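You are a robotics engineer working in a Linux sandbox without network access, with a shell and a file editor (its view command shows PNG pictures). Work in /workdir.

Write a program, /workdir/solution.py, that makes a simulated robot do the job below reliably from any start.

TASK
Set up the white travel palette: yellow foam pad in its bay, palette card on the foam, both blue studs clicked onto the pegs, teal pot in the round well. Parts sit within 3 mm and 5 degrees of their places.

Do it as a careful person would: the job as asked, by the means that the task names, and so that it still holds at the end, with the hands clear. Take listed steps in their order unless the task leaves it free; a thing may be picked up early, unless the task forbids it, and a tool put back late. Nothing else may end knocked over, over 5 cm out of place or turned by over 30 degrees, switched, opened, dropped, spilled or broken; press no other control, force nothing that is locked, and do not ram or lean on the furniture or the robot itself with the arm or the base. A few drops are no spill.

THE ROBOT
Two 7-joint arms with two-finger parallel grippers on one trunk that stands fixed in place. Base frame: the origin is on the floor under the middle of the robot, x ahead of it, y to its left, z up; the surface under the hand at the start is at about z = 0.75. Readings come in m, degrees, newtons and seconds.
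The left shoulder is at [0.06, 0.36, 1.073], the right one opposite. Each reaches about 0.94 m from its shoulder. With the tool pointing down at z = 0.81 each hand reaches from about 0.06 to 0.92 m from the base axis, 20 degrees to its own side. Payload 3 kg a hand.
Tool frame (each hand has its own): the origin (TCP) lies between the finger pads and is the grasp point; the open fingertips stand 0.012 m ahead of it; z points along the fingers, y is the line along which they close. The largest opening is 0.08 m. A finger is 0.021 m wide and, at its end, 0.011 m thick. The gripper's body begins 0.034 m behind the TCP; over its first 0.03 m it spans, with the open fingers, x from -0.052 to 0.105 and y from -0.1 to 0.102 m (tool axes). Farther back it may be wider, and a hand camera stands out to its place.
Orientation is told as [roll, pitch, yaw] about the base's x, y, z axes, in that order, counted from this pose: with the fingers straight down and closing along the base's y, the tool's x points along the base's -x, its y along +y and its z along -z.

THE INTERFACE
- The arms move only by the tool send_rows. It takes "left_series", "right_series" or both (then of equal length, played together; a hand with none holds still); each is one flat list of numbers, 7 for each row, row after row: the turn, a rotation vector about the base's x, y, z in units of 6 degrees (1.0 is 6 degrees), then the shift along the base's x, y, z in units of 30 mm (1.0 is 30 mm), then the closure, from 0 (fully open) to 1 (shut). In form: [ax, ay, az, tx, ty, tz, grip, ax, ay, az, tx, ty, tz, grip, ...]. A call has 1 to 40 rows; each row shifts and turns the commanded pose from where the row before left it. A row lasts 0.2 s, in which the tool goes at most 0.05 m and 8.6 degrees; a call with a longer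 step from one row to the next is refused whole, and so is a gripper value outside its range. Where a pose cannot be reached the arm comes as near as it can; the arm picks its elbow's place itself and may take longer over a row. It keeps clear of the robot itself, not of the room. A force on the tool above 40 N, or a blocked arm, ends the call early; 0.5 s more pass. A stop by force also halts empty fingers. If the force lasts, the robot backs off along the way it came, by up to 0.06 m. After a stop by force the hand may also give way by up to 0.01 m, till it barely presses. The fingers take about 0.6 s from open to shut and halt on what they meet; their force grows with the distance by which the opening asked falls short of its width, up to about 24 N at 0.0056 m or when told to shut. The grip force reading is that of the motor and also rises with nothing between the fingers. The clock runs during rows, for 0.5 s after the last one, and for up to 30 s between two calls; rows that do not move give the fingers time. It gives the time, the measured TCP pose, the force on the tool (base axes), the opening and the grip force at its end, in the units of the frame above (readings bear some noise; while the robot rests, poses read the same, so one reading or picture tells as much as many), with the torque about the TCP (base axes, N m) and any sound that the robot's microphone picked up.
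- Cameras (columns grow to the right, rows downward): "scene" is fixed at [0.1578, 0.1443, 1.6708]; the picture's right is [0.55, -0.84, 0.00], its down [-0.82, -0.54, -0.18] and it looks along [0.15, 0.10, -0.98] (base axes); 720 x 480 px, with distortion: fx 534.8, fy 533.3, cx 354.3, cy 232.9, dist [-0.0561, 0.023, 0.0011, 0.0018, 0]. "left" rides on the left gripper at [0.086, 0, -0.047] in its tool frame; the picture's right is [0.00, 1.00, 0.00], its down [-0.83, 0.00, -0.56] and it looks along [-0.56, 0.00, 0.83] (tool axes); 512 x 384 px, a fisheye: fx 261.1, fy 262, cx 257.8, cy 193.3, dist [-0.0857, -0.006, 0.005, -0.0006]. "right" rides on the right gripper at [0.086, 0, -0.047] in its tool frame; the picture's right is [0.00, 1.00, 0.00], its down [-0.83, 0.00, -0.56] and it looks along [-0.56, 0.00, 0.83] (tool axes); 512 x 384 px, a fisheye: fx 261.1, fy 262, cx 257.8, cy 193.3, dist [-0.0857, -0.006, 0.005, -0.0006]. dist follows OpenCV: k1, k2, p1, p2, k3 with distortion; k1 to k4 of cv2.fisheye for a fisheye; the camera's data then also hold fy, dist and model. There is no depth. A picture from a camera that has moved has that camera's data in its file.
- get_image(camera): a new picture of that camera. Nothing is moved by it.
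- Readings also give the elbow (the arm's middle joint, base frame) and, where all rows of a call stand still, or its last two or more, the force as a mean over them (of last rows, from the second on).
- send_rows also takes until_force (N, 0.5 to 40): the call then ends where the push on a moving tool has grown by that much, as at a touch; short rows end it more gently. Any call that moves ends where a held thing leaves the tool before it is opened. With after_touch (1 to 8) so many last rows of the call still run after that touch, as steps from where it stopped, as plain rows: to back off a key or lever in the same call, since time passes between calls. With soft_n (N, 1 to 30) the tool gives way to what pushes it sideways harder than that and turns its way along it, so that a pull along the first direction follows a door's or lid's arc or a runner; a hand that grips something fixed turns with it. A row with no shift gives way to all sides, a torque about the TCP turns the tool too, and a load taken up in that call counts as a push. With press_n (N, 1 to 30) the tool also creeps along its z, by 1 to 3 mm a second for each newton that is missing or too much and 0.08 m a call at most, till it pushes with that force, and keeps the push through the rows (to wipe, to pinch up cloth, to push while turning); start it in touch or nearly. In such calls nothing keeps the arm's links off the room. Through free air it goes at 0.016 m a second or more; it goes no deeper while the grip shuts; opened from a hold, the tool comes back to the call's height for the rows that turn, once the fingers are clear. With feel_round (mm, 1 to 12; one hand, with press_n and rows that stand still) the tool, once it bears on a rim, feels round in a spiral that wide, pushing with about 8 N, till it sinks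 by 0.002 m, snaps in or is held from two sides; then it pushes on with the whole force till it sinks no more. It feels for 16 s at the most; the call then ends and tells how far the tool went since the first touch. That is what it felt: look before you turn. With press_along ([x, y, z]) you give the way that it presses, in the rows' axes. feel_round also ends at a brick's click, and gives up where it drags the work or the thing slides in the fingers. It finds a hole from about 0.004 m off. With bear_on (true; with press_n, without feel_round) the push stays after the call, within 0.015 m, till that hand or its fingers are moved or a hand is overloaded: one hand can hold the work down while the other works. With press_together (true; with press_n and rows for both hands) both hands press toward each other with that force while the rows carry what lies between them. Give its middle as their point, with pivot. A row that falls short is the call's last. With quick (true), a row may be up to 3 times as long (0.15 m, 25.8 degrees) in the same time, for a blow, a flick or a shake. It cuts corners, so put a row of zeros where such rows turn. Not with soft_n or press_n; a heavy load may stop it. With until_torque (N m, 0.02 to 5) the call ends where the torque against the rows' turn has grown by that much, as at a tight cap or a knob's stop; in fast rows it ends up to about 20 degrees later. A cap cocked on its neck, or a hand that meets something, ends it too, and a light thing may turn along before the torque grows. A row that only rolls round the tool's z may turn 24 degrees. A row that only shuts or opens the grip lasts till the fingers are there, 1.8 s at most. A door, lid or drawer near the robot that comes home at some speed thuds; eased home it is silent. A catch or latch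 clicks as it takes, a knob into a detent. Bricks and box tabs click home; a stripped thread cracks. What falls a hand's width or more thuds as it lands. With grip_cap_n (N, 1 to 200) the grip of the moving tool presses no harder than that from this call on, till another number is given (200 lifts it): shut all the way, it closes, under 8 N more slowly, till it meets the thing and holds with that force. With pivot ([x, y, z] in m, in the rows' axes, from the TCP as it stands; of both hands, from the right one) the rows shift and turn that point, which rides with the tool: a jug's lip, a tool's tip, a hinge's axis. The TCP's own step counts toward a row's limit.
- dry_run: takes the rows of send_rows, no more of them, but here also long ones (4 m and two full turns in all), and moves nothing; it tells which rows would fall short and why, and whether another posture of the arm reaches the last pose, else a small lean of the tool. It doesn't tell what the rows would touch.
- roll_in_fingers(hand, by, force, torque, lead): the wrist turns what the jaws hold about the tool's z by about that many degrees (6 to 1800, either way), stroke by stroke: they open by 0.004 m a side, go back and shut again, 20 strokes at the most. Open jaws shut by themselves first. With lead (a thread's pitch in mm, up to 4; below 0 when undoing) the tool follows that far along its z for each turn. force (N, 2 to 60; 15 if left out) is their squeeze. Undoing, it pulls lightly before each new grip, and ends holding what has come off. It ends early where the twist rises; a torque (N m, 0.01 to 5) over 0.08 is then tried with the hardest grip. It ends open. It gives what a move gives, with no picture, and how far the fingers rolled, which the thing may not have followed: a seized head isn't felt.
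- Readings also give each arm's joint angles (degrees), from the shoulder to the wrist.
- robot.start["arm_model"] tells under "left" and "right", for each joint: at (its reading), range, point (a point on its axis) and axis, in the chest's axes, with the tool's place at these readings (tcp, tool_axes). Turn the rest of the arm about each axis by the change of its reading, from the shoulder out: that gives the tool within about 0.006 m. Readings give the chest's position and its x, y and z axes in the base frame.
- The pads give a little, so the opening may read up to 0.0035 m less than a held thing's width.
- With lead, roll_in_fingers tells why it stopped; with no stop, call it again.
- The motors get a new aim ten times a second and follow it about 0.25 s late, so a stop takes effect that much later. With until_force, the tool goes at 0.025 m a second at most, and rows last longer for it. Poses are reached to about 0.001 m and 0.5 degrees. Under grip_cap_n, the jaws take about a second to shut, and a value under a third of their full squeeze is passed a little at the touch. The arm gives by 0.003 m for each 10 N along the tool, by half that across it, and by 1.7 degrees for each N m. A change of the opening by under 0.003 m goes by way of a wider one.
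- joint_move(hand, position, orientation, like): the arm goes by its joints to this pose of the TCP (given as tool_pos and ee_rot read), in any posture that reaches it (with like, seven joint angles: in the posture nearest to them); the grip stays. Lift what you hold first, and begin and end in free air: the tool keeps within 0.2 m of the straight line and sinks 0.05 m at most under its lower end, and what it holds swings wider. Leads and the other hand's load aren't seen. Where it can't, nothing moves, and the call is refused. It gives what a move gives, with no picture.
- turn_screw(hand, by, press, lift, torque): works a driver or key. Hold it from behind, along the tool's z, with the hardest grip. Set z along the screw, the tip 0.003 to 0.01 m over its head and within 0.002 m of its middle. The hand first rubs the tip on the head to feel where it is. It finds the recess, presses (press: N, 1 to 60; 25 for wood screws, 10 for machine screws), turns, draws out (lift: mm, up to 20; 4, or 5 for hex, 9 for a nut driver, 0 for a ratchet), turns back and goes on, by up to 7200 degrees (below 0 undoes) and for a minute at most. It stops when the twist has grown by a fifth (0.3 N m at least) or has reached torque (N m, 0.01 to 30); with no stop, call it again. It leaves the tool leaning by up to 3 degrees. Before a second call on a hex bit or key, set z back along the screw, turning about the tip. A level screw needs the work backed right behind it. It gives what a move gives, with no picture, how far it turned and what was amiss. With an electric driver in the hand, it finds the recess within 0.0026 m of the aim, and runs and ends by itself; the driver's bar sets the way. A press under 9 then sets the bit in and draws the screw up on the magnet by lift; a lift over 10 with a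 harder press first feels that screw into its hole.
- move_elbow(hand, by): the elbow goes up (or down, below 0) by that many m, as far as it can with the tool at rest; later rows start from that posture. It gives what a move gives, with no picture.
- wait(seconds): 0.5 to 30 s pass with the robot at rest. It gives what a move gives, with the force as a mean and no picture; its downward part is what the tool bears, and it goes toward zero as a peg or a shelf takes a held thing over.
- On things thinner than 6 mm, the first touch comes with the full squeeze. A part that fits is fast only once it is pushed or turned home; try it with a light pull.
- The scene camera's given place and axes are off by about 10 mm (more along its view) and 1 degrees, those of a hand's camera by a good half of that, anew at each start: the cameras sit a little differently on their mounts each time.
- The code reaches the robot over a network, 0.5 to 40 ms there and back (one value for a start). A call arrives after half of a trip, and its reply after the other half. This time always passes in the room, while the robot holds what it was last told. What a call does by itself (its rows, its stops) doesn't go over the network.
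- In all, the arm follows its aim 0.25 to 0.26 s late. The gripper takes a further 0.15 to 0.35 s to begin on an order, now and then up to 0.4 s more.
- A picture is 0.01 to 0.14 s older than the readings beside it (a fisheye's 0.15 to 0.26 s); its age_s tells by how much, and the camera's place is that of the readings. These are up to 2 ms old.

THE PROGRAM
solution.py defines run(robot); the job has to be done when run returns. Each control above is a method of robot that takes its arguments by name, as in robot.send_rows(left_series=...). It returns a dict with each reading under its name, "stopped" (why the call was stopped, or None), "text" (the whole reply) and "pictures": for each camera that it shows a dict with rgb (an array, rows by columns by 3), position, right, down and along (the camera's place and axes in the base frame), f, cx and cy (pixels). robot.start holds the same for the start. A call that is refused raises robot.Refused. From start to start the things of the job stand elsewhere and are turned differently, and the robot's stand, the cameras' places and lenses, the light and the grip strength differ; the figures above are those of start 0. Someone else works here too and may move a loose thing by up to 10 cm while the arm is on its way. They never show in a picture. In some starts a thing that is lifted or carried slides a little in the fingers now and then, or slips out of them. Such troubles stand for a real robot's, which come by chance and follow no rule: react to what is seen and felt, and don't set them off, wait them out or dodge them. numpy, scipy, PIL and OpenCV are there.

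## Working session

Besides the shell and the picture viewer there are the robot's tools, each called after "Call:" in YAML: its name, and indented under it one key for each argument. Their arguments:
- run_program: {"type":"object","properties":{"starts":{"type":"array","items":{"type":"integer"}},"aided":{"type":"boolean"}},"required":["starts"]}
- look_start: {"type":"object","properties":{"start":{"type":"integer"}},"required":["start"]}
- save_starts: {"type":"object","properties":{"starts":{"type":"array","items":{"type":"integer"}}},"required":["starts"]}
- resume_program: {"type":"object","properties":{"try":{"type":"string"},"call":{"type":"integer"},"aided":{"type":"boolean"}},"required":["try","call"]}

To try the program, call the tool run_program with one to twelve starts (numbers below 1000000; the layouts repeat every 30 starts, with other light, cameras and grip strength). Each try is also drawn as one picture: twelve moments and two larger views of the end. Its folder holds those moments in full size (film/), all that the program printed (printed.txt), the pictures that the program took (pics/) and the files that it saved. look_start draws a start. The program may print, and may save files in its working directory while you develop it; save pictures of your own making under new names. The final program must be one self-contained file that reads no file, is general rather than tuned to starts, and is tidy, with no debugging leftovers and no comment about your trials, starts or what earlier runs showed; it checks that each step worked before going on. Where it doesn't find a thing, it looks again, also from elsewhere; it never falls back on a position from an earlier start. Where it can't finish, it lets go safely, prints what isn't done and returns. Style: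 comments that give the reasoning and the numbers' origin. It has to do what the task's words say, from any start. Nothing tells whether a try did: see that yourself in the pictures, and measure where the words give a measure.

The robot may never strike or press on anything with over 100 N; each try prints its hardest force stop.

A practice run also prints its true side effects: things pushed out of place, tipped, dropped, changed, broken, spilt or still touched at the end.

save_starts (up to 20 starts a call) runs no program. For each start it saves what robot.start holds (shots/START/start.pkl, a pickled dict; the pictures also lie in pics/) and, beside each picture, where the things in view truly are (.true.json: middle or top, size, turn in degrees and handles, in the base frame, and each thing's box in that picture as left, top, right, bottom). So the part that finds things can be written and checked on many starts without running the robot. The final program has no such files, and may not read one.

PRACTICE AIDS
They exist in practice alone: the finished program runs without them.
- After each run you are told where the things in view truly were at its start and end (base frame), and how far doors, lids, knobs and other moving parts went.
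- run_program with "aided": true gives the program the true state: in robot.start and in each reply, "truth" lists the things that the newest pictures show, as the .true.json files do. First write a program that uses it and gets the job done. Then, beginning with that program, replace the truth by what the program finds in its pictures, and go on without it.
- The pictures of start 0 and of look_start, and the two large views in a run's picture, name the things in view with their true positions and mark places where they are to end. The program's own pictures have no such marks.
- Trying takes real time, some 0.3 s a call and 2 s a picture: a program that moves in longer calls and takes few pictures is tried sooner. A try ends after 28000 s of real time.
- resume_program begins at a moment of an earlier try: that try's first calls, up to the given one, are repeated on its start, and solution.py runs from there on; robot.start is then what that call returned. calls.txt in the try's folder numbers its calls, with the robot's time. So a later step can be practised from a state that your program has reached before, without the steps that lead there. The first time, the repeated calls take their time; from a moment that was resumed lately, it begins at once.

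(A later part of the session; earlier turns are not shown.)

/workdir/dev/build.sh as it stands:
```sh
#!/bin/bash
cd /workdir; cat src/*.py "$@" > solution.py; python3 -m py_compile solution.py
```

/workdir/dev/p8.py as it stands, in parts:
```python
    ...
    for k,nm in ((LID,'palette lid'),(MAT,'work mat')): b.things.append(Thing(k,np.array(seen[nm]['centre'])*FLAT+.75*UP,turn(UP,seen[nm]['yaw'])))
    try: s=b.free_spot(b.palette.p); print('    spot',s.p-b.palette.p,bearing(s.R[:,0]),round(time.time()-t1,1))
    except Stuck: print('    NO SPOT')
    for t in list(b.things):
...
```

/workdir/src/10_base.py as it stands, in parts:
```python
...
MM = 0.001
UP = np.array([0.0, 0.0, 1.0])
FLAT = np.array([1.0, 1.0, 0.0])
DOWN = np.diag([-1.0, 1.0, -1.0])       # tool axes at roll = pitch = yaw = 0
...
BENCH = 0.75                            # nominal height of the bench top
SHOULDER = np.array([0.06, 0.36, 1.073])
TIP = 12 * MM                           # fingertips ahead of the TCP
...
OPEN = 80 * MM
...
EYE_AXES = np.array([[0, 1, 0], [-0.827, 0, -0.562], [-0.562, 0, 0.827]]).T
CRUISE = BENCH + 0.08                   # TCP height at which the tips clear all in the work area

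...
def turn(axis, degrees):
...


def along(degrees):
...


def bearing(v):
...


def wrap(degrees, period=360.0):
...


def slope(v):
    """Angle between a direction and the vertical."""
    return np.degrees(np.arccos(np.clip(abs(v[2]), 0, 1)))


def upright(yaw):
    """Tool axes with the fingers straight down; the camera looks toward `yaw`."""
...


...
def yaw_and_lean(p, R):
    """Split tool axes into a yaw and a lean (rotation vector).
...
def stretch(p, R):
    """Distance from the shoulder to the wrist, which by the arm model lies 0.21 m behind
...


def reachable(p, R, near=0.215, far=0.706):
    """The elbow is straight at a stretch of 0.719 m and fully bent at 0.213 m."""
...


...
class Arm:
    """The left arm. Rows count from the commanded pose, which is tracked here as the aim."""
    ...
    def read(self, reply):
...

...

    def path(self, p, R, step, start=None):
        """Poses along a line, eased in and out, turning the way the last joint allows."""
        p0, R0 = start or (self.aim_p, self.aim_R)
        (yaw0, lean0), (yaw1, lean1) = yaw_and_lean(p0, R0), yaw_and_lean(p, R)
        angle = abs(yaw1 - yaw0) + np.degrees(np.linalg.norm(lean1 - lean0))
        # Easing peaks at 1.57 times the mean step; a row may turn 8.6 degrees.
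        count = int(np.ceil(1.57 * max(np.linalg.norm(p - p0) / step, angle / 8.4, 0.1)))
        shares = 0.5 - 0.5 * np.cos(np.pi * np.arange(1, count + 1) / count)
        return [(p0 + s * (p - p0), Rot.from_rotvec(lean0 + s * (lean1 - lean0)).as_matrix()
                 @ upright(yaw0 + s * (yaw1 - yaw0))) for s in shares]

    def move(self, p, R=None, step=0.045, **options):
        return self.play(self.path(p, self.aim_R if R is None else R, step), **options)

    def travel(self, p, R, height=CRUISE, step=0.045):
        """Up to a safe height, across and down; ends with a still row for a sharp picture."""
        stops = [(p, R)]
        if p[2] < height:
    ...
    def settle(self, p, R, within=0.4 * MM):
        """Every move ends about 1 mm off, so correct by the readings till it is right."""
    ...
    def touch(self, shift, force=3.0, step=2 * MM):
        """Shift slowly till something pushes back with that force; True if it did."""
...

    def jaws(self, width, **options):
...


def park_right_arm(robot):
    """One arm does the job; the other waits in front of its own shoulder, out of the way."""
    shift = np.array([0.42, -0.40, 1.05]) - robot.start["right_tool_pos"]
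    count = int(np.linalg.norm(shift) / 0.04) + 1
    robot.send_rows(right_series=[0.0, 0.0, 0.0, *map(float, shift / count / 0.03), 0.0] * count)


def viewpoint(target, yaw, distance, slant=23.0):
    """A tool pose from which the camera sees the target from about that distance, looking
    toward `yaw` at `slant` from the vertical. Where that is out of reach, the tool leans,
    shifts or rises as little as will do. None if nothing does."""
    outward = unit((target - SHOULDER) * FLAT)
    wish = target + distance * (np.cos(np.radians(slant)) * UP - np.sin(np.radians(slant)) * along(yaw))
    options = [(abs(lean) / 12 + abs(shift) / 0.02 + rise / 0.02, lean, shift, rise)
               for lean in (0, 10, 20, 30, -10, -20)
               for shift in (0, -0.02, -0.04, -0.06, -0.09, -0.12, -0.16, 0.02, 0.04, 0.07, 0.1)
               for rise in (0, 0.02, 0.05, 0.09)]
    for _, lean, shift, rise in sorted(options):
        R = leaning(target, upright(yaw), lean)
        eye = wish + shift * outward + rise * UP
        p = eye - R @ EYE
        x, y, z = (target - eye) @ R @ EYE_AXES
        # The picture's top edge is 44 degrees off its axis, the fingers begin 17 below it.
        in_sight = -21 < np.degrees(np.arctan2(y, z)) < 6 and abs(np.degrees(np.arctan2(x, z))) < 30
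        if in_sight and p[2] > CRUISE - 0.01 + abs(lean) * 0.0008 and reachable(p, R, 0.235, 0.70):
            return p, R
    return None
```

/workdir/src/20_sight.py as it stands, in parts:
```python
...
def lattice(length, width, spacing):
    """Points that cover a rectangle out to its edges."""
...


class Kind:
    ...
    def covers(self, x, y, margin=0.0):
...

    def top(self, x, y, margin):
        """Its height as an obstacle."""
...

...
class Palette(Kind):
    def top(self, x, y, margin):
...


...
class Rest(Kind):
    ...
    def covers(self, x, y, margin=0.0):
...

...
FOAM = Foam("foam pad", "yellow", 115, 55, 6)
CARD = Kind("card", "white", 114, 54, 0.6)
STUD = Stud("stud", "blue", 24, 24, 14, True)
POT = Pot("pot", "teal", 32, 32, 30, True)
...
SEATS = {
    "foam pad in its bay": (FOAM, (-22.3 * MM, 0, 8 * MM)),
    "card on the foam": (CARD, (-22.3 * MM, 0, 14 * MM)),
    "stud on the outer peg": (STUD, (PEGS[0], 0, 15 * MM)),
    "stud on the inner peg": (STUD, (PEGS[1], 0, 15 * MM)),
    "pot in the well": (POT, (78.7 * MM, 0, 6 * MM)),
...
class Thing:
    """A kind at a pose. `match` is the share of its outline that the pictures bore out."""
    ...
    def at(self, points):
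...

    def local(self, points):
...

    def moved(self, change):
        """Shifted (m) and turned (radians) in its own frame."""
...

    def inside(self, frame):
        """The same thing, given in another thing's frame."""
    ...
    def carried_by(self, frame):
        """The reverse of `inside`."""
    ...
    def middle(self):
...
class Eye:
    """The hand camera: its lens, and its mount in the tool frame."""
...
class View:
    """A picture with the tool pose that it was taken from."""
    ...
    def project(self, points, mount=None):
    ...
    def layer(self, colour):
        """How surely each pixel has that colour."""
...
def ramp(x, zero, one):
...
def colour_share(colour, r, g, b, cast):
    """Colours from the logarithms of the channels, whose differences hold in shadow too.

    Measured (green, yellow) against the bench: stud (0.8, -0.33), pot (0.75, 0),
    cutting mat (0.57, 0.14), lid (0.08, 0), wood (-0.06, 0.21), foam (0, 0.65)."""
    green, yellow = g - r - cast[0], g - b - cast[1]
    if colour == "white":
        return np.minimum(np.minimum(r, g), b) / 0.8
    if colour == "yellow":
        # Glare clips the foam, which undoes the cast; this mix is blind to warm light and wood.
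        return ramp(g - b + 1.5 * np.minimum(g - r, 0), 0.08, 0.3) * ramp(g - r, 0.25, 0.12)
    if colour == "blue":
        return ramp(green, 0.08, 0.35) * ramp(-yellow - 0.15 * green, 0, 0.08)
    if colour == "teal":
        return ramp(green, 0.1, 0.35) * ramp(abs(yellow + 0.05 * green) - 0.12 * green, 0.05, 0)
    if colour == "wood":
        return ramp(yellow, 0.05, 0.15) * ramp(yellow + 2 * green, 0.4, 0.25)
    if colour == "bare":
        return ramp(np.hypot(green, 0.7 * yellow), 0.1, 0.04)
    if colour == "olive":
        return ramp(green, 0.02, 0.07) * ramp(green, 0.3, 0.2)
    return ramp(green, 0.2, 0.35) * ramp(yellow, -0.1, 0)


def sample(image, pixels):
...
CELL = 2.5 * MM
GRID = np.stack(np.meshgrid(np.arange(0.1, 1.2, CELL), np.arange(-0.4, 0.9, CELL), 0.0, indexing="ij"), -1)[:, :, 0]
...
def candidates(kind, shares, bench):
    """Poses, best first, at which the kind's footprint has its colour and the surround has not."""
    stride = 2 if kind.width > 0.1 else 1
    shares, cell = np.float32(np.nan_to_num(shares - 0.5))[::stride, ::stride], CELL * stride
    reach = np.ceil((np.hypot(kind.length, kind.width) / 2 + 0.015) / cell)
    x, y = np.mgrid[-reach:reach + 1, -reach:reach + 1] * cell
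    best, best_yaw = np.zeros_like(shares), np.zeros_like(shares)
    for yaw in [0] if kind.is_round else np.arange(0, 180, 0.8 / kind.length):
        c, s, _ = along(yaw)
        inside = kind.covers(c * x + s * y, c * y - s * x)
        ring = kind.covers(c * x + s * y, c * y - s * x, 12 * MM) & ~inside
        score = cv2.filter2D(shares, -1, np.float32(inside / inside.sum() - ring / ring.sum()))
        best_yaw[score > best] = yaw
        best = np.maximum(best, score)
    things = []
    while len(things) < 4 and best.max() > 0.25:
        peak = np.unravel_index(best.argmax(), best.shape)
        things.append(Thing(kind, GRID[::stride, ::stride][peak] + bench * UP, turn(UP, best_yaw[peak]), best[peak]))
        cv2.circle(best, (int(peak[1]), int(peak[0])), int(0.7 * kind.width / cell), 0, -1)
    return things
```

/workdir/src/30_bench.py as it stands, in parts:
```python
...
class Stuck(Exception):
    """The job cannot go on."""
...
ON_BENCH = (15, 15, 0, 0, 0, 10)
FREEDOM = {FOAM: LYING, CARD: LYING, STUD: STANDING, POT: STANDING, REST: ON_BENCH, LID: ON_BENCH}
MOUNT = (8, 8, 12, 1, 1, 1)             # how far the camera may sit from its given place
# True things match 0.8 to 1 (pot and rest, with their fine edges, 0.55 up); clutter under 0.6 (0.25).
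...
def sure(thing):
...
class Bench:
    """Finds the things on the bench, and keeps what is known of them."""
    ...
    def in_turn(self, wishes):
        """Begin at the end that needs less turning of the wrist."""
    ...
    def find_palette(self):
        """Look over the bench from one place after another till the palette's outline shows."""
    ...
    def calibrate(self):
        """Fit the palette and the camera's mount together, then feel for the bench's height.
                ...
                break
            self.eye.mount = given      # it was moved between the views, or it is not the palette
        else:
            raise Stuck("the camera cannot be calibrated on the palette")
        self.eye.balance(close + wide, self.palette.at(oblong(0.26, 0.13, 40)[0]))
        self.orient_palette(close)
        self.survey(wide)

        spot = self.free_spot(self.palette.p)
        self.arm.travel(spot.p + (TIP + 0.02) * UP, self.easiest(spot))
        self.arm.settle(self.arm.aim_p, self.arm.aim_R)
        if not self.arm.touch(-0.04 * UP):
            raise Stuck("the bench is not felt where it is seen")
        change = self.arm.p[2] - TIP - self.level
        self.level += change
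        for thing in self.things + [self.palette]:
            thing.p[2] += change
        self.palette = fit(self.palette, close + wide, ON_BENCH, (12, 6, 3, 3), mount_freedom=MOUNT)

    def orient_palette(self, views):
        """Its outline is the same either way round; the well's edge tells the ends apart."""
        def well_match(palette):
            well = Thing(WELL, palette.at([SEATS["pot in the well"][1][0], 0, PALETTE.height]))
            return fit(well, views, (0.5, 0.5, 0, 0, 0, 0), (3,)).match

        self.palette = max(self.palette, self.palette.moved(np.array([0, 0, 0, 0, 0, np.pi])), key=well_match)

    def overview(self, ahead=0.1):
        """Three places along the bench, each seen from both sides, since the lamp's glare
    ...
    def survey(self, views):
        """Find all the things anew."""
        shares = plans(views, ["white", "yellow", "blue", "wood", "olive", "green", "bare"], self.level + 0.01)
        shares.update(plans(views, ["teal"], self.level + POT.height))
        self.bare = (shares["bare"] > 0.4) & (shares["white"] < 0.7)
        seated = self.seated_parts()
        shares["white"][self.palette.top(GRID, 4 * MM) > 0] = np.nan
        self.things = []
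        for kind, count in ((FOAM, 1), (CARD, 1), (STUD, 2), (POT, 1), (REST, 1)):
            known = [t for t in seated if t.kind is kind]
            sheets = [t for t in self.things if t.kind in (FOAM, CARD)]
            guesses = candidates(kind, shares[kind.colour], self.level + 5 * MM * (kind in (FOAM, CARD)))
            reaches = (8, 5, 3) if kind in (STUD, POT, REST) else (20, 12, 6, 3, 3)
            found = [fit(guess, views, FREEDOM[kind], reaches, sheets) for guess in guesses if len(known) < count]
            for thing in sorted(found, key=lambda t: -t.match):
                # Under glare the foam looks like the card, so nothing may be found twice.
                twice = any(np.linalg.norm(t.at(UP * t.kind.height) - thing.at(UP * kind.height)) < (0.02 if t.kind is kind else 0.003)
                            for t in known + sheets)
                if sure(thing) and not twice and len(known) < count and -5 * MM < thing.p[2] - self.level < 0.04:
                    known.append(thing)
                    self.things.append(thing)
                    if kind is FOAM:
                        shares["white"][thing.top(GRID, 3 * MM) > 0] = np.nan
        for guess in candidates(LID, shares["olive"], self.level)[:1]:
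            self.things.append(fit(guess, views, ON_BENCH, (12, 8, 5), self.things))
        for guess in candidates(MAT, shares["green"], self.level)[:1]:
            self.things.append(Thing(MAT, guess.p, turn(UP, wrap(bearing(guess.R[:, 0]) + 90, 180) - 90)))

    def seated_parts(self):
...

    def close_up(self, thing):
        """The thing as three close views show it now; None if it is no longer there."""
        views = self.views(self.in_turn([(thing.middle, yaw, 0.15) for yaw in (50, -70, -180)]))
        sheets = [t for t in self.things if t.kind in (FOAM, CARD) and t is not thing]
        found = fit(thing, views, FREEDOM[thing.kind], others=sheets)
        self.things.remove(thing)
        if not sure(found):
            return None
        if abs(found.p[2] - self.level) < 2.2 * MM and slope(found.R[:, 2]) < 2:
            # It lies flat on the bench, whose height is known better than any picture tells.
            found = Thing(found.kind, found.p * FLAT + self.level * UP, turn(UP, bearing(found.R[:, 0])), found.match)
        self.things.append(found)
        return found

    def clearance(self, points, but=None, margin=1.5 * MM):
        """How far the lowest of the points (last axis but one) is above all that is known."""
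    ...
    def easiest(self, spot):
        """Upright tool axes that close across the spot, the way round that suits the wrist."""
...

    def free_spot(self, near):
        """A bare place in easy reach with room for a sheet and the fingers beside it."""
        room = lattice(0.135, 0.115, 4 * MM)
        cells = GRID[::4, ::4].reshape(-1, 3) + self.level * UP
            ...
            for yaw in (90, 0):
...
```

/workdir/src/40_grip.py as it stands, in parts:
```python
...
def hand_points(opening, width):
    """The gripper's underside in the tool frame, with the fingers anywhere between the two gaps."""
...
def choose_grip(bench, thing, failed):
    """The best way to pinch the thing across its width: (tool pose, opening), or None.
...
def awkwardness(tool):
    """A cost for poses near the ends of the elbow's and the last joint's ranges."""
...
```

View /workdir/dev/v.png

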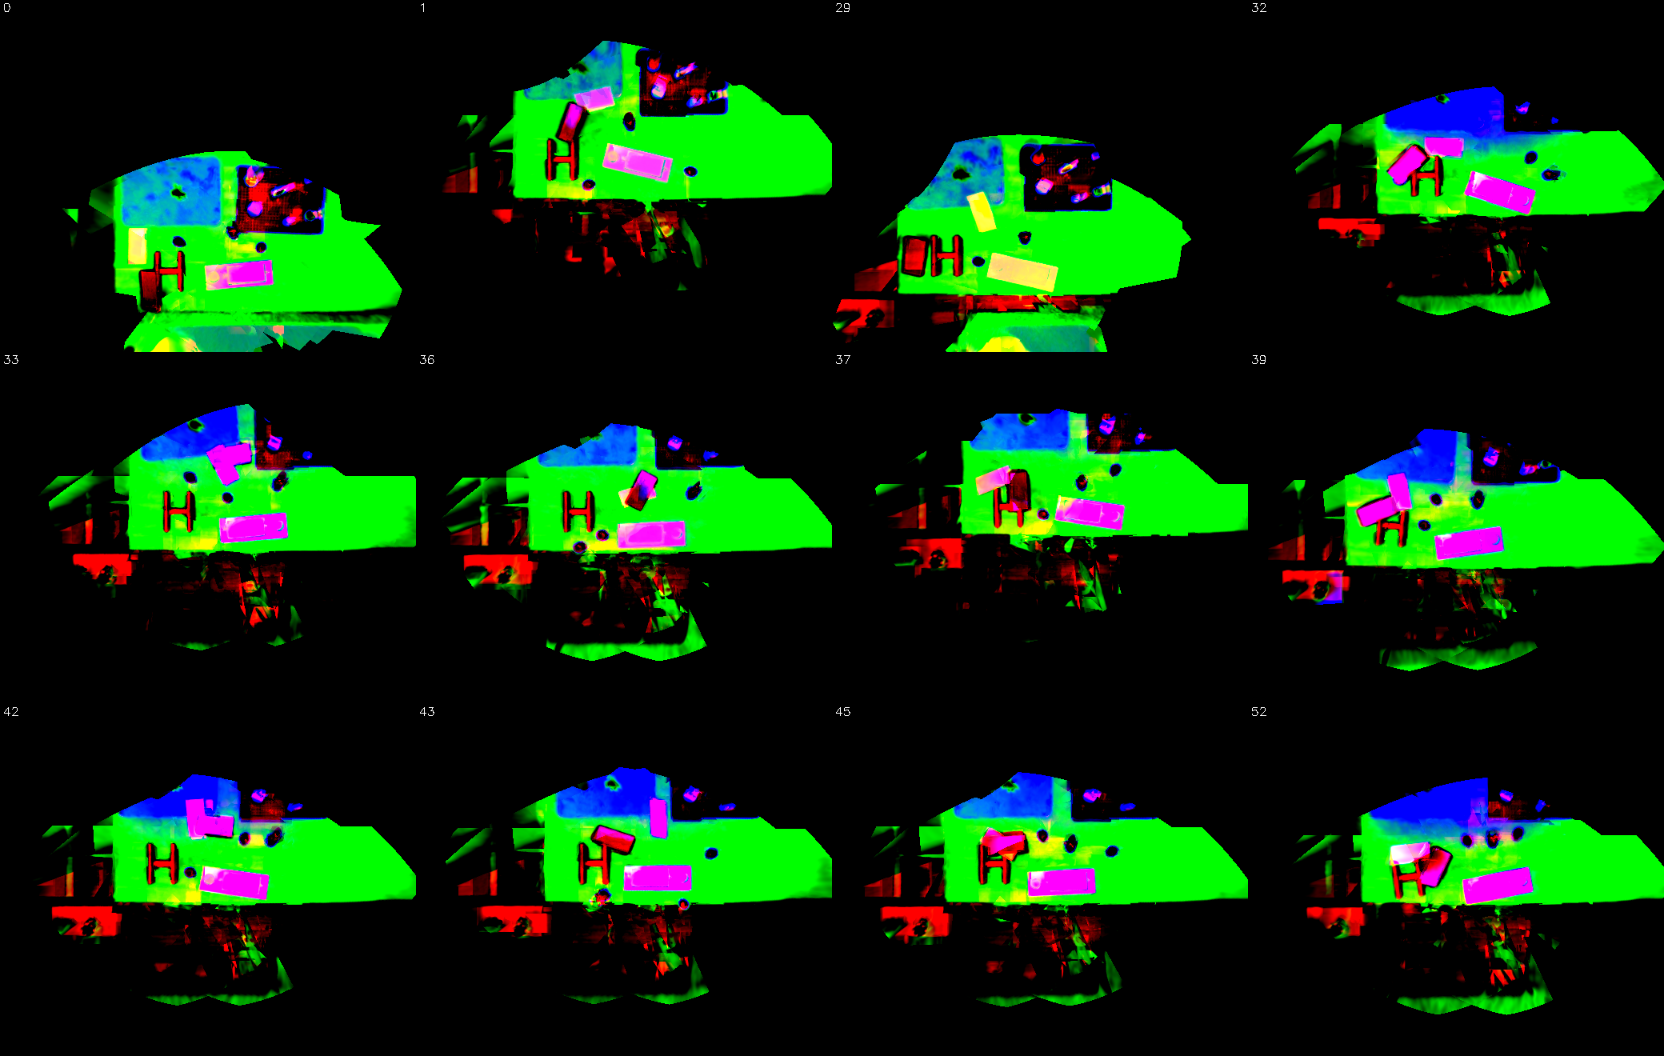

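```bash
cd /workdir && python3 - <<'E'
s=open('src/20_sight.py').read()
s=s.replace('''        return ramp(np.hypot(green, 0.7 * yellow), 0.1, 0.04)
    if colour == "olive":
        return ramp(green, 0.02, 0.07) * ramp(green, 0.3, 0.2)''','''        return ramp(abs(yellow + 1.5 * green), 0.12, 0.06) * ramp(yellow, 0.15, 0.07)
    if colour == "olive":
        return ramp(yellow + 1.5 * green, 0.03, 0.1) * ramp(np.hypot(green, yellow), 0.3, 0.2)''')
s=s.replace("best.max() > 0.25","best.max() > 0.28")
open('src/20_sight.py','w').write(s)

s=open('src/10_base.py').read()
a=s.index("    def path(self"); b=s.index("    def move(self")
s=s[:a]+'''    def path(self, p, R, step, start=None):
        """Poses to the goal, eased in and out. They curve round the shoulder, where a straight
        line could leave the arm's reach, and turn the way the last joint allows."""
        ends = []
        for q, axes in (start or (self.aim_p, self.aim_R), (p, R)):
            yaw, lean = yaw_and_lean(q, axes)
            ends.append(np.r_[radius(q), bearing(q - SHOULDER), q[2] - SHOULDER[2], yaw, lean])
        change = ends[1] - ends[0]
        length = np.linalg.norm(change[:3] * [1, np.radians(max(ends[0][0], ends[1][0])), 1])
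        angle = abs(change[3]) + np.degrees(np.linalg.norm(change[4:]))
        # Easing peaks at 1.57 times the mean step; a row may turn 8.6 degrees.
        count = int(np.ceil(1.57 * max(length / step, angle / 8.4, 0.1)))
        states = ends[0] + np.outer(0.5 - 0.5 * np.cos(np.pi * np.arange(1, count + 1) / count), change)
        return [(SHOULDER + r * along(around) + z * UP, Rot.from_rotvec(lean).as_matrix() @ upright(yaw))
                for r, around, z, yaw, *lean in states]

'''+s[b:]
s=s.replace('''def slope(v):''','''def radius(p):
    """Level distance from the shoulder."""
    return np.linalg.norm((p - SHOULDER) * FLAT, axis=-1)


def slope(v):''')
s=s.replace("CRUISE = BENCH + 0.08                   # TCP height at which the tips clear all in the work area","CRUISE = BENCH + 0.092                  # TCP height at which the tips clear all in the work area")
s=s.replace("p[2] > CRUISE - 0.01 + abs(lean) * 0.0008","p[2] > CRUISE - 0.02 + abs(lean) * 0.0008")
s=s.replace("np.array([0.42, -0.40, 1.05])","np.array([0.38, -0.46, 1.05])")
open('src/10_base.py','w').write(s)

s=open('src/30_bench.py').read()
s=s.replace('''        self.bare = (shares["bare"] > 0.4) & (shares["white"] < 0.7)
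''','''        self.bare = shares["bare"] > 0.4
        # The bench top is the hull of its largest bare patch; the floor is wood like the rest.
        patches = cv2.findContours(cv2.erode(np.uint8(self.bare), np.ones((5, 5))), cv2.RETR_EXTERNAL, cv2.CHAIN_APPROX_SIMPLE)[0]
        hull = cv2.fillConvexPoly(np.zeros(self.bare.shape, np.uint8), cv2.convexHull(max(patches, key=cv2.contourArea)), 1)
        for colour in ("white", "yellow", "wood"):
            shares[colour][cv2.dilate(hull, np.ones((41, 41) if colour != "wood" else (5, 5))) == 0] = 0
''')
s=s.replace('''                    if kind is FOAM:
                        shares["white"][thing.top(GRID, 3 * MM) > 0] = np.nan
''','''                    if kind in (FOAM, CARD):
                        for colour in ("white", "wood", "olive"):
                            shares[colour][thing.top(GRID, 3 * MM) > 0] = np.nan
''')
a=s.index("    def free_spot(")
s=s[:a]+'''    def free_spot(self, kind, near):
        """A bare place in easy reach with room for such a part and the fingers beside it.
        It lies within the span of the things on the bench, so it cannot be off its edge."""
        spread = np.vstack([t.at(t.kind.outline[0]) for t in self.things + [self.palette]])
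        part = lattice(kind.length + 0.02, kind.width + 0.02, 4 * MM)
        hand = hand_points(kind.width + 0.024, kind.width)
        cells = GRID[::4, ::4][self.bare[::4, ::4]] + self.level * UP
        cells = cells[(radius(cells) > 0.34) & (radius(cells) < 0.765)]
        for cell in sorted(cells, key=lambda c: np.linalg.norm(c - near)):
            for yaw in (90, 0, 60, 120, 30, 150):
                spot = Thing(kind, cell, turn(UP, yaw))
                room = np.vstack([spot.at(part), Thing(None, cell + TIP * UP, self.easiest(spot)).at(hand)])
                floor = room[room[:, 2] < self.level + MM, :2]
                if np.all((floor > spread.min(axis=0)[:2]) & (floor < spread.max(axis=0)[:2])):
                    rows, columns = np.round((floor - GRID[0, 0, :2]) / CELL).astype(int).T
                    if np.mean(self.bare[rows, columns]) > 0.97 and self.clearance(room, margin=4 * MM) > -0.1 * MM:
                        return spot
        return None
'''
s=s.replace('''        spot = self.free_spot(self.palette.p)
        self.arm.travel(spot.p + (TIP + 0.02) * UP, self.easiest(spot))
        self.arm.settle(self.arm.aim_p, self.arm.aim_R)
        if not self.arm.touch(-0.04 * UP):
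            raise Stuck("the bench is not felt where it is seen")
''','''        spot = self.free_spot(STUD, self.palette.p)
        if spot is None:
            raise Stuck("there is no bare place to feel the bench")
        self.arm.jaws(STUD.width)
        self.arm.travel(spot.p + (TIP + 0.02) * UP, self.easiest(spot))
        if not self.arm.touch(-0.04 * UP):
            raise Stuck("the bench is not felt where it is seen")
''')
s=s.replace('''        self.palette = fit(self.palette, close + wide, ON_BENCH, (12, 6, 3, 3), mount_freedom=MOUNT)
''','''        self.palette = fit(self.palette, close + wide, ON_BENCH, (12, 6, 3, 3), mount_freedom=MOUNT)
        self.arm.move(self.arm.aim_p + 0.04 * UP)
        self.arm.jaws(OPEN)
''')
s=s.replace('''    def close_up(self, thing):''','''    def inspect(self):
        """Look where the palette is now and which parts are seated in it."""
        for _ in range(3):
            views = self.views(self.in_turn([(self.palette.at([u, 0, 0.01]), yaw, 0.16)
                                             for u, yaw in ((0.02, 50), (-0.02, -50), (0, -170))]))
            found = fit(self.palette, views, ON_BENCH, (12, 6, 3, 3), self.things)
            if sure(found):
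                break
            old, self.palette = self.palette, self.find_palette()
            if old.R[:, 0] @ self.palette.R[:, 0] < 0:      # a shove does not turn it half round
                self.palette = self.palette.moved(HALF_TURN)
        else:
            raise Stuck("the palette cannot be made out")
        self.palette = found

        bay = found.at(lattice(0.085, 0.04, 5 * MM) + SEATS["card on the foam"][1])
        yellow = max(np.mean(sample(view.layer("yellow"), view.project(bay))) for view in views)
        covered = "foam pad in its bay" in self.seated and yellow < 0.5
        for name, (kind, place) in reversed(SEATS.items()):
            if (kind is FOAM and covered) or (kind is CARD and not covered):
                continue
            self.seated.pop(name, None)
            seat = Thing(kind, place).carried_by(found)
            above = [t for t in self.seated_parts() if t.p[2] > seat.p[2] and not kind.is_round]
            part = fit(seat, views, (3, 3, 3, 4, 4, 3) if kind is FOAM else (2, 2, 2 * kind.is_round, 0, 0, 2),
                       (3, 3) if kind is CARD else (6, 3, 3), above)
            error = part.inside(seat)
            # Two thirds of the task's 3 mm and 5 degrees; a foam with an end on the rim slopes 3.3 degrees.
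            if (sure(part) and np.linalg.norm(error.p * FLAT) < 2 * MM and error.p[2] < 2 * MM
                    and abs(bearing(error.R[:, 0])) < 3.3 and slope(error.R[:, 2]) < 2.3):
                self.seated[name] = part.inside(found)
                self.things = [t for t in self.things if t.kind is not kind or np.linalg.norm(t.p - part.p) > 0.015]
        if not covered:
            self.seated.pop("card on the foam", None)

    def close_up(self, thing):''')
s=s.replace("self.palette.moved(np.array([0, 0, 0, 0, 0, np.pi])), key","self.palette.moved(HALF_TURN), key")
s=s.replace("MOUNT = (8,","HALF_TURN = np.array([0, 0, 0, 0, 0, np.pi])\nMOUNT = (8,")
open('src/30_bench.py','w').write(s)
E
cat > src/50_job.py <<'E'


# ---------------------------------------------------------------- the job

class Dropped(Exception):
    """The part is no longer between the fingers."""


SQUEEZE = {FOAM: 12, CARD: 10, STUD: 200, POT: 18}      # N; the stud must stand the push onto its peg
IN_HAND = {FOAM: (8, 1, 3, 4, 6, 1), CARD: (8, 1, 3, 4, 6, 1), STUD: (3, 0.3, 1.5, 0, 3, 0), POT: (3, 0.3, 1.5, 0, 3, 0)}


class Job:
    def __init__(self, robot):
        self.arm = Arm(robot)
        self.eye = Eye(robot, self.arm)
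        self.bench = Bench(self.arm, self.eye)
        self.held = None                # the part in the fingers, in the tool frame
        self.failed = []                # tool poses of grips that came to nothing

    @property
    def tool(self):
        return Thing(None, self.arm.p, self.arm.R)

    def missing(self):
        return [name for name in SEATS if name not in self.bench.seated]

    def work(self):
        """Always do the first step that the palette shows to be open, so whatever goes wrong
        on the way is met by looking again."""
        self.bench.calibrate()
        for _ in range(24):
            if not self.missing():
                return
            try:
                self.advance(self.missing()[0])
            except Dropped:
                self.let_go()
                self.bench.inspect()
                self.bench.survey(self.bench.overview())
        raise Stuck("too many tries")

    def advance(self, name):
        kind = SEATS[name][0]
        thing = self.locate(kind)
        grip = choose_grip(self.bench, thing, self.failed)
        if grip is None:
            raise Stuck(f"no way to grip the {kind.name}")
        if not self.pick(thing, *grip):
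            return
        spot = None if self.ready_to_seat() else self.bench.free_spot(kind, self.bench.palette.p)
        if spot:
            self.set_down(spot)
        else:
            self.seat(name)
            self.bench.inspect()

    def locate(self, kind):
        """A close look at a loose part of that kind; where there is none, a new survey."""
        for ahead in (0.1, 0.2, 0.0, None):
            for thing in sorted((t for t in self.bench.things if t.kind is kind), key=lambda t: radius(t.p)):
                found = self.bench.close_up(thing)
                if found:
                    return found
            if ahead is not None:
                self.bench.survey(self.bench.overview(ahead))
        raise Stuck(f"the {kind.name} is not to be found")

    def pick(self, thing, grip, opening):
        """Pinch the thing and lift it; False if that did not work."""
        arm, kind = self.arm, thing.kind
        arm.travel(grip.at(-0.025 * UP), grip.R)
        arm.jaws(opening)
        # It may have been moved while the arm was on its way.
        again = fit(thing, [self.eye.look()], (4, 4, 0, 0, 0, 0 if kind.is_round else 3), (10, 6, 3, 3))
        if again.match < 0.4 or np.linalg.norm(again.p - thing.p) > 3 * MM:
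            self.let_go()
            return False
        self.failed.append(grip)
        near = grip.at(-0.012 * UP)
        arm.touch(near - arm.p)
        if arm.stopped or not arm.settle(near, grip.R):
            self.let_go()
            return False
        # A thin bite needs the tips to bear on what lies beneath, so the way goes on a little.
        bears = kind is CARD and self.bench.clearance(grip.at(hand_points(opening, kind.width)), but=thing) < 0.3 * MM
        if arm.touch(grip.at(2 * MM * bears * UP) - arm.p) and bears:
            arm.move(arm.aim_p - 0.6 * MM * UP)
        if grip.local(arm.p)[2] < -max(BITE[kind][0] - BITE[kind][1], 2) * MM:
            self.let_go()
            return False
        arm.jaws(0, grip_cap_n=SQUEEZE[kind])
        self.held = thing.inside(self.tool)
        self.held.p[1] -= self.held.middle[1]       # the fingers centre it
        if kind.is_round:
            self.held.R = self.held.R @ turn(UP, -bearing(self.held.R.T @ [0, 1, 0]) + 90)
        self.bench.things.remove(thing)
        self.check_hold()
        arm.move(arm.aim_p + 0.018 * UP, step=0.008)
        self.measure(self.look())
        self.failed.pop()
        return True

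    def check_hold(self):
        """The opening reads up to 3.5 mm under a held thing's width, less still if it is held aslant."""
        width = self.held.kind.width * abs(self.held.R[1, 1])
        if not width - 5 * MM < self.arm.width < self.held.kind.width + 3 * MM:
            raise Dropped

    def look(self):
        self.check_hold()
        return self.eye.look()

    def measure(self, view, reaches=(20, 12, 6, 3, 3)):
        """See how the part sits in the fingers; it may have shifted or slid."""
        found = fit(self.held.carried_by(view.tool), [view], IN_HAND[self.held.kind], reaches)
        if found.match > 0.5:
            self.held = found.inside(view.tool)

    def tool_for(self, goal):
        """The tool pose that puts the held part at the goal."""
        R = goal.R @ self.held.R.T
        return Thing(None, goal.p - R @ self.held.p, R)

    def underside(self):
        """Points under the held part and the hand, in the tool frame."""
        kind = self.held.kind
        part = lattice(kind.length, kind.width, 5 * MM)
        return np.vstack([self.held.at(part[kind.covers(part[:, 0], part[:, 1], MM)]), hand_points(kind.width, kind.width)])

    def ready_to_seat(self):
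        """The fingers stay on the rim, so a sheet falls the rest of the way; that lands true
        only if it is held square and close to the tips."""
        if self.held.kind.is_round:
            return True
        below = -self.held.local(hand_points(self.held.kind.width, self.held.kind.width))[:, 2].min()
        return below < 3 * MM and abs(self.held.R[1, 2]) < np.sin(np.radians(4))

    def best_way(self, goal):
        """Of the turns that leave the goal the same, the one that suits the arm and has room."""
        def cost(turned):
            tool = self.tool_for(turned)
            hand = tool.at(hand_points(goal.kind.width + 8 * MM, goal.kind.width))
            room = self.bench.clearance(hand) if goal.kind.is_round else 1
            swing = abs(yaw_and_lean(tool.p, tool.R)[0] - yaw_and_lean(self.arm.p, self.arm.R)[0])
            return 10 * (not reachable(tool.p, tool.R, 0.2)) + awkwardness(tool) + 5 * ramp(room, MM, -MM) + swing / 600

        return min((Thing(goal.kind, goal.p, goal.R @ turn(UP, yaw)) for yaw in range(0, 360, 15 if goal.kind.is_round else 180)), key=cost)

    def carry(self, tool):
        """Take the part over to above that tool pose, as low as the things on the way allow,
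        so that it does not fall far if it slips out."""
        load = self.underside()
        way = [(self.arm.p, self.arm.R)] + self.arm.path(tool.p, tool.R, 0.015)
        height = 9 * MM - np.min(self.bench.clearance(np.array([p * FLAT + load @ R.T for p, R in way]), margin=6 * MM))
        height = max(height, tool.p[2] + 0.012)
        self.arm.travel(tool.p * FLAT + height * UP, tool.R, height, step=0.03)
        self.check_hold()

    def set_down(self, spot):
        """Lay the part on the bench, to take it up again with a square grip."""
        # The closing line stays level, so that neither finger meets the bench early.
        roll = np.degrees(np.arcsin(self.held.R[1, 2] * self.held.R[1, 1]))
        goal = self.best_way(Thing(spot.kind, spot.p, spot.R))
        tool = self.tool_for(goal)
        tool.R = turn(goal.R[:, 0], -np.degrees(np.arcsin(tool.R[2, 1] * (tool.R[:, 1] @ goal.R[:, 1])))) @ tool.R
        self.carry(tool)
        self.arm.touch(-(self.bench.clearance(self.tool.at(self.underside())) + 4 * MM) * UP)
        self.check_hold()
        self.bench.things.append(goal)
        self.let_go()

    def seat(self, name):
        """Put the held part in its place in the palette."""
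        arm, bench = self.arm, self.bench
        kind, place = SEATS[name]
        seat = self.best_way(Thing(kind, place).carried_by(bench.palette)).inside(bench.palette)
        self.carry(self.tool_for(seat.carried_by(bench.palette)))
        for offset in ((0, 0), (1, 0), (-1, 0), (0, 1), (0, -1), (2, 0), (-2, 0)):
            view = self.look()
            self.measure(view, (6, 3, 3) if kind is CARD else (20, 12, 6, 3, 3))
            palette = fit(bench.palette, [view], ON_BENCH, (12, 6, 3, 3), [self.held.carried_by(view.tool)])
            if palette.match > 0.6 and np.linalg.norm(palette.at(place) - bench.palette.at(place)) > 1.2 * MM:
                bench.palette = palette
            tool = self.tool_for(seat.carried_by(bench.palette))
            tool.p += 1.2 * MM * (offset[0] * seat.R[:, 0] + offset[1] * seat.R[:, 1]) @ bench.palette.R.T
            if self.lower(tool):
                break
            arm.move(tool.p + 0.016 * UP, step=0.01)
        bench.things.append(self.held.carried_by(self.tool))
        self.let_go()

    def lower(self, tool):
        """Line up just above the seat and go down by touch; True if the part went in."""
        arm, kind = self.arm, self.held.kind
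        free = max(-self.bench.clearance(tool.at(self.underside()), margin=0), 0)
        above = tool.p + (free + 3 * MM) * UP
        arm.touch(above - arm.p)
        self.check_hold()
        arm.settle(above, tool.R, within=0.3 * MM)
        self.check_hold()
        arm.sounds.clear()
        arm.touch((tool.p[2] - 4 * MM - arm.p[2]) * UP, force=10 if kind is STUD else 3, step=1.5 * MM)
        self.check_hold()
        if kind is STUD:
            return "snap" in " ".join(arm.sounds)
        return kind is not POT or arm.p[2] < tool.p[2] + 3 * MM

    def let_go(self):
        """Open a little, so as not to sweep anything aside, draw back, and open fully."""
        arm = self.arm
        if self.held:
            arm.jaws(self.held.kind.width + 8 * MM)
            self.held = None
        arm.move(arm.aim_p - 0.03 * arm.aim_R[:, 2], step=0.012)
        arm.closure = 0.0
        arm.move(arm.aim_p * FLAT + max(arm.aim_p[2], CRUISE) * UP)


def run(robot):
    park_right_arm(robot)
    job = Job(robot)
    try:
        job.work()
    except (Stuck, robot.Refused) as trouble:
        job.let_go()
        print(f"Not done: {', '.join(job.missing())} ({trouble}).")
E
cat > dev/log.py <<'E'


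# ======== dev logging ========
import pickle as _pk, time as _tm, traceback as _tb
np.set_printoptions(suppress=True,linewidth=200,precision=2)
_L=open('log.txt','w'); _S=dict(views=[],truth=[],t=0,depth=0,tag='')
def _log(*a): print(f"[{_S['t']:6.1f}]"+"  "*_S['depth'],*a,file=_L,flush=True)
_NM={'palette':'travel palette','foam pad':'yellow foam pad','card':'palette card','stud':'blue press stud','pot':'teal water pot','pad rest':'pad rest','lid':'palette lid','cutting mat':'work mat'}
def _d(t):
    if t is None or isinstance(t,(bool,np.bool_,str)): return str(t)
    if isinstance(t,(tuple,list)): return '('+', '.join(_d(a) for a in t)+')'
    if not isinstance(t,Thing): return str(np.round(t,4))
    if t.kind is None: return f"tool{(t.p*1000).round(1)} yaw {yaw_and_lean(t.p,t.R)[0]:.0f} lean {slope(t.R[:,2]):.1f} st {stretch(t.p,t.R):.3f}"
    s=f"{t.kind.name}{(t.p*1000).round(1)} y{bearing(t.R[:,0]):.1f} p{np.degrees(np.arcsin(t.R[2,0])):.1f} r{np.degrees(np.arcsin(t.R[2,1])):.1f} m{t.match:.2f}"
    c=[a for a in _S['truth'] if a['name']==_NM.get(t.kind.name)]
    if c:
        a=min(c,key=lambda a:np.linalg.norm(t.middle-a['centre'])); s+=f" ERR{((t.middle-a['centre'])*1000).round(1)} {0 if t.kind.is_round else wrap(bearing(t.R[:,0])-a['yaw'],90):.1f}"
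    return s
def _wrap(cls,name,after=None,quiet=False):
    f=getattr(cls,name) if cls else globals()[name]
    def g(*a,**k):
        if not quiet: _log(name,*[_d(x) for x in a if not isinstance(x,(Job,Bench,Arm,list,View))])
        _S['depth']+=1; old=_S['tag']; _S['tag']=name
        try: r=f(*a,**k)
        except Exception as e:
            _log('!!',type(e).__name__,e); raise
        finally: _S['depth']-=1; _S['tag']=old
        if after: after(r,*a)
        elif r is not None: _log(name,'->',_d(r))
        return r
    if cls: setattr(cls,name,g)
    else: globals()[name]=g
_read=Arm.read
def _rd(self,reply):
    _read(self,reply); _S['t']=reply.get('time_s',0)
    if reply['stopped'] or reply.get('heard'): _log('*',str(reply['stopped'])[:70],reply.get('heard',''),(self.p*1000).round(1),self.force,'w',round(self.width*1000,1))
Arm.read=_rd
def _look(self):
    r=self.robot.get_image(camera='left'); v=View(self,r['pictures']['left']['rgb']); _S['truth']=r.get('truth',[])
    _S['views'].append(dict(tag=_S['tag'],pic=r['pictures']['left'],p=self.arm.p,R=self.arm.R,width=self.arm.width,truth=_S['truth'],mount=(self.mount.p,self.mount.R),cast=self.cast))
    if _S['tag']!='views': _log('picture',len(_S['views'])-1)
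    return v
Eye.look=_look
_fit=fit
def fit(*a,**k):
    r=_fit(*a,**k)
    if _S['tag'] in ('inspect','pick','seat','measure','calibrate','orient_palette','drag'): _log('fit',_d(r))
    return r
_wrap(Bench,'views',lambda r,*a:_log('pictures',len(_S['views'])-len(r),'..',len(_S['views'])-1),True)
_wrap(Bench,'calibrate',lambda r,b:_log('level',round(b.level*1000,2),'mount',b.eye.mount.p*1000,'cast',b.eye.cast))
_wrap(Bench,'survey',lambda r,b,*a:[_log('  ',_d(t)) for t in b.things])
_wrap(Bench,'inspect',lambda r,b:_log('seated',{k[:14]:((v.p-SEATS[k][1])*1000).round(1).tolist() for k,v in b.seated.items()}))
for n in ('find_palette','close_up','free_spot','orient_palette'): _wrap(Bench,n)
_wrap(Job,'measure',lambda r,j,*a:_log('held',(j.held.p*1000).round(1),Rot.from_matrix(j.held.R@(DOWN if j.held.R[0,0]<0 else np.diag([1.,-1,-1]))).as_rotvec(degrees=True),'w',round(j.arm.width*1000,1)),True)
_wrap(Arm,'settle',lambda r,a,p,R,*x:_log('settle',r,((a.p-p)*1000).round(2),Rot.from_matrix(a.R@R.T).as_rotvec(degrees=True)),True)
_wrap(Arm,'jaws',lambda r,a,w,*x:_log('jaws',round(w*1000,1),'->',round(a.width*1000,1),'at',(a.p*1000).round(1),a.force),True)
for n in [n for n in vars(Job) if not n.startswith('_') and n not in ('tool','missing','check_hold','look','measure','tool_for','underside','best_way','work')]: _wrap(Job,n)
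_wrap(None,'choose_grip')
_run=run
def run(robot):
    t0=_tm.time()
    try: (globals().get('experiment') or _run)(robot)
    except BaseException:
        _tb.print_exc(file=_L); _L.flush(); print(_tb.format_exc()[-600:])
    finally:
        _pk.dump(dict(views=_S['views']),open('data.pkl','wb')); print('pictures',len(_S['views']),'robot s',_S['t'],'real s',round(_tm.time()-t0))
E
dev/build.sh dev/log.py; sed -i 's/b.free_spot(b.palette.p)/b.free_spot(FOAM,b.palette.p)/; s/except Stuck/except AttributeError/' dev/p8.py; python3 dev/p8.py | grep -v pitch
```

```text
0 end True survey [('foam', 0), ('card', 0), ('stud', 0), ('stud', 0), ('pot', 0), ('pad ', 0), ('lid', 1), ('cutt', 9)] 7.9
    spot [ 0.01 -0.16  0.  ] 0.0 3.0
1 end True survey [('foam', 0), ('card', 0), ('stud', 1), ('stud', 0), ('pot', 0), ('pad ', 0), ('lid', 1), ('cutt', 11)] 7.9
    spot [ 0.09 -0.07  0.  ] 89.99999999999999 2.1
29 end True survey [('foam', 0), ('card', 0), ('stud', 1), ('pot', 0), ('pad ', 0), ('lid', 2), ('cutt', 5)] 8.3
    spot [ 0.1  -0.08  0.  ] 29.999999999999996 1.4
32 end True survey [('foam', 0), ('card', 0), ('stud', 0), ('pot', 0), ('pad ', 0), ('lid', 2), ('cutt', 11)] 8.6
    spot [ 0.1 -0.   0. ] 89.99999999999999 2.3
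33 end True survey [('foam', 0), ('card', 0), ('stud', 0), ('stud', 0), ('pot', 0), ('pad ', 0), ('lid', 13), ('cutt', 15)] 8.9
    spot [ 0.06 -0.15  0.  ] 0.0 1.7
36 end True survey [('foam', 1), ('card', 0), ('stud', 0), ('stud', 0), ('pot', 0), ('pad ', 0), ('lid', 2), ('cutt', 7)] 8.5
    spot [ 0.02 -0.16  0.  ] 0.0 2.6
37 end True survey [('foam', 0), ('card', 0), ('stud', 0), ('stud', 67), ('pot', 0), ('pad ', 0), ('lid', 1), ('cutt', 15)] 7.8
    spot [0.09 0.12 0.  ] 89.99999999999999 1.5
39 end True survey [('foam', 0), ('card', 0), ('stud', 0), ('stud', 0), ('pot', 0), ('pad ', 0), ('lid', 1), ('cutt', 11)] 8.0
    spot [ 0.1  -0.12  0.  ] 89.99999999999999 2.8
42 end True survey [('foam', 1), ('card', 0), ('stud', 0), ('stud', 0), ('pot', 0), ('pad ', 0), ('lid', 92), ('cutt', 14)] 7.5
    spot [ 0.05 -0.15  0.  ] 59.99999999999999 2.4
43 end True survey [('foam', 0), ('card', 0), ('stud', 0), ('stud', 0), ('pot', 0), ('pad ', 0), ('lid', 0), ('cutt', 11)] 7.4
    spot [-0.02 -0.16  0.  ] 0.0 4.3
45 end True survey [('foam', 1), ('stud', 0), ('stud', 0), ('pot', 0), ('pad ', 0), ('lid', 0), ('cutt', 11)] 8.6
    spot [ 0.02 -0.18  0.  ] 89.99999999999999 2.2
52 end True survey [('foam', 0), ('card', 0), ('stud', 1), ('stud', 1), ('pot', 1), ('pad ', 0), ('lid', 5), ('cutt', 11)] 8.6
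    spot [ 0.1  -0.11  0.  ] 89.99999999999999 2.3
54 end True survey [('foam', 1), ('card', 0), ('stud', 0), ('stud', 0), ('pot', 0), ('pad ', 0), ('lid', 575)] 7.6
    spot [ 0.1  -0.09  0.  ] 89.99999999999999 1.6
56 end True survey [('foam', 1), ('card', 0), ('stud', 0), ('stud', 0), ('pot', 0), ('pad ', 2), ('cutt', 11)] 9.0
    spot [ 0.1  -0.03  0.  ] 89.99999999999999 1.7
57 end True survey [('foam', 0), ('card', 0), ('stud', 0), ('stud', 0), ('pot', 0), ('pad ', 0), ('lid', 22), ('cutt', 7)] 9.1
    spot [ 0.1  -0.02  0.  ] 89.99999999999999 2.4
```

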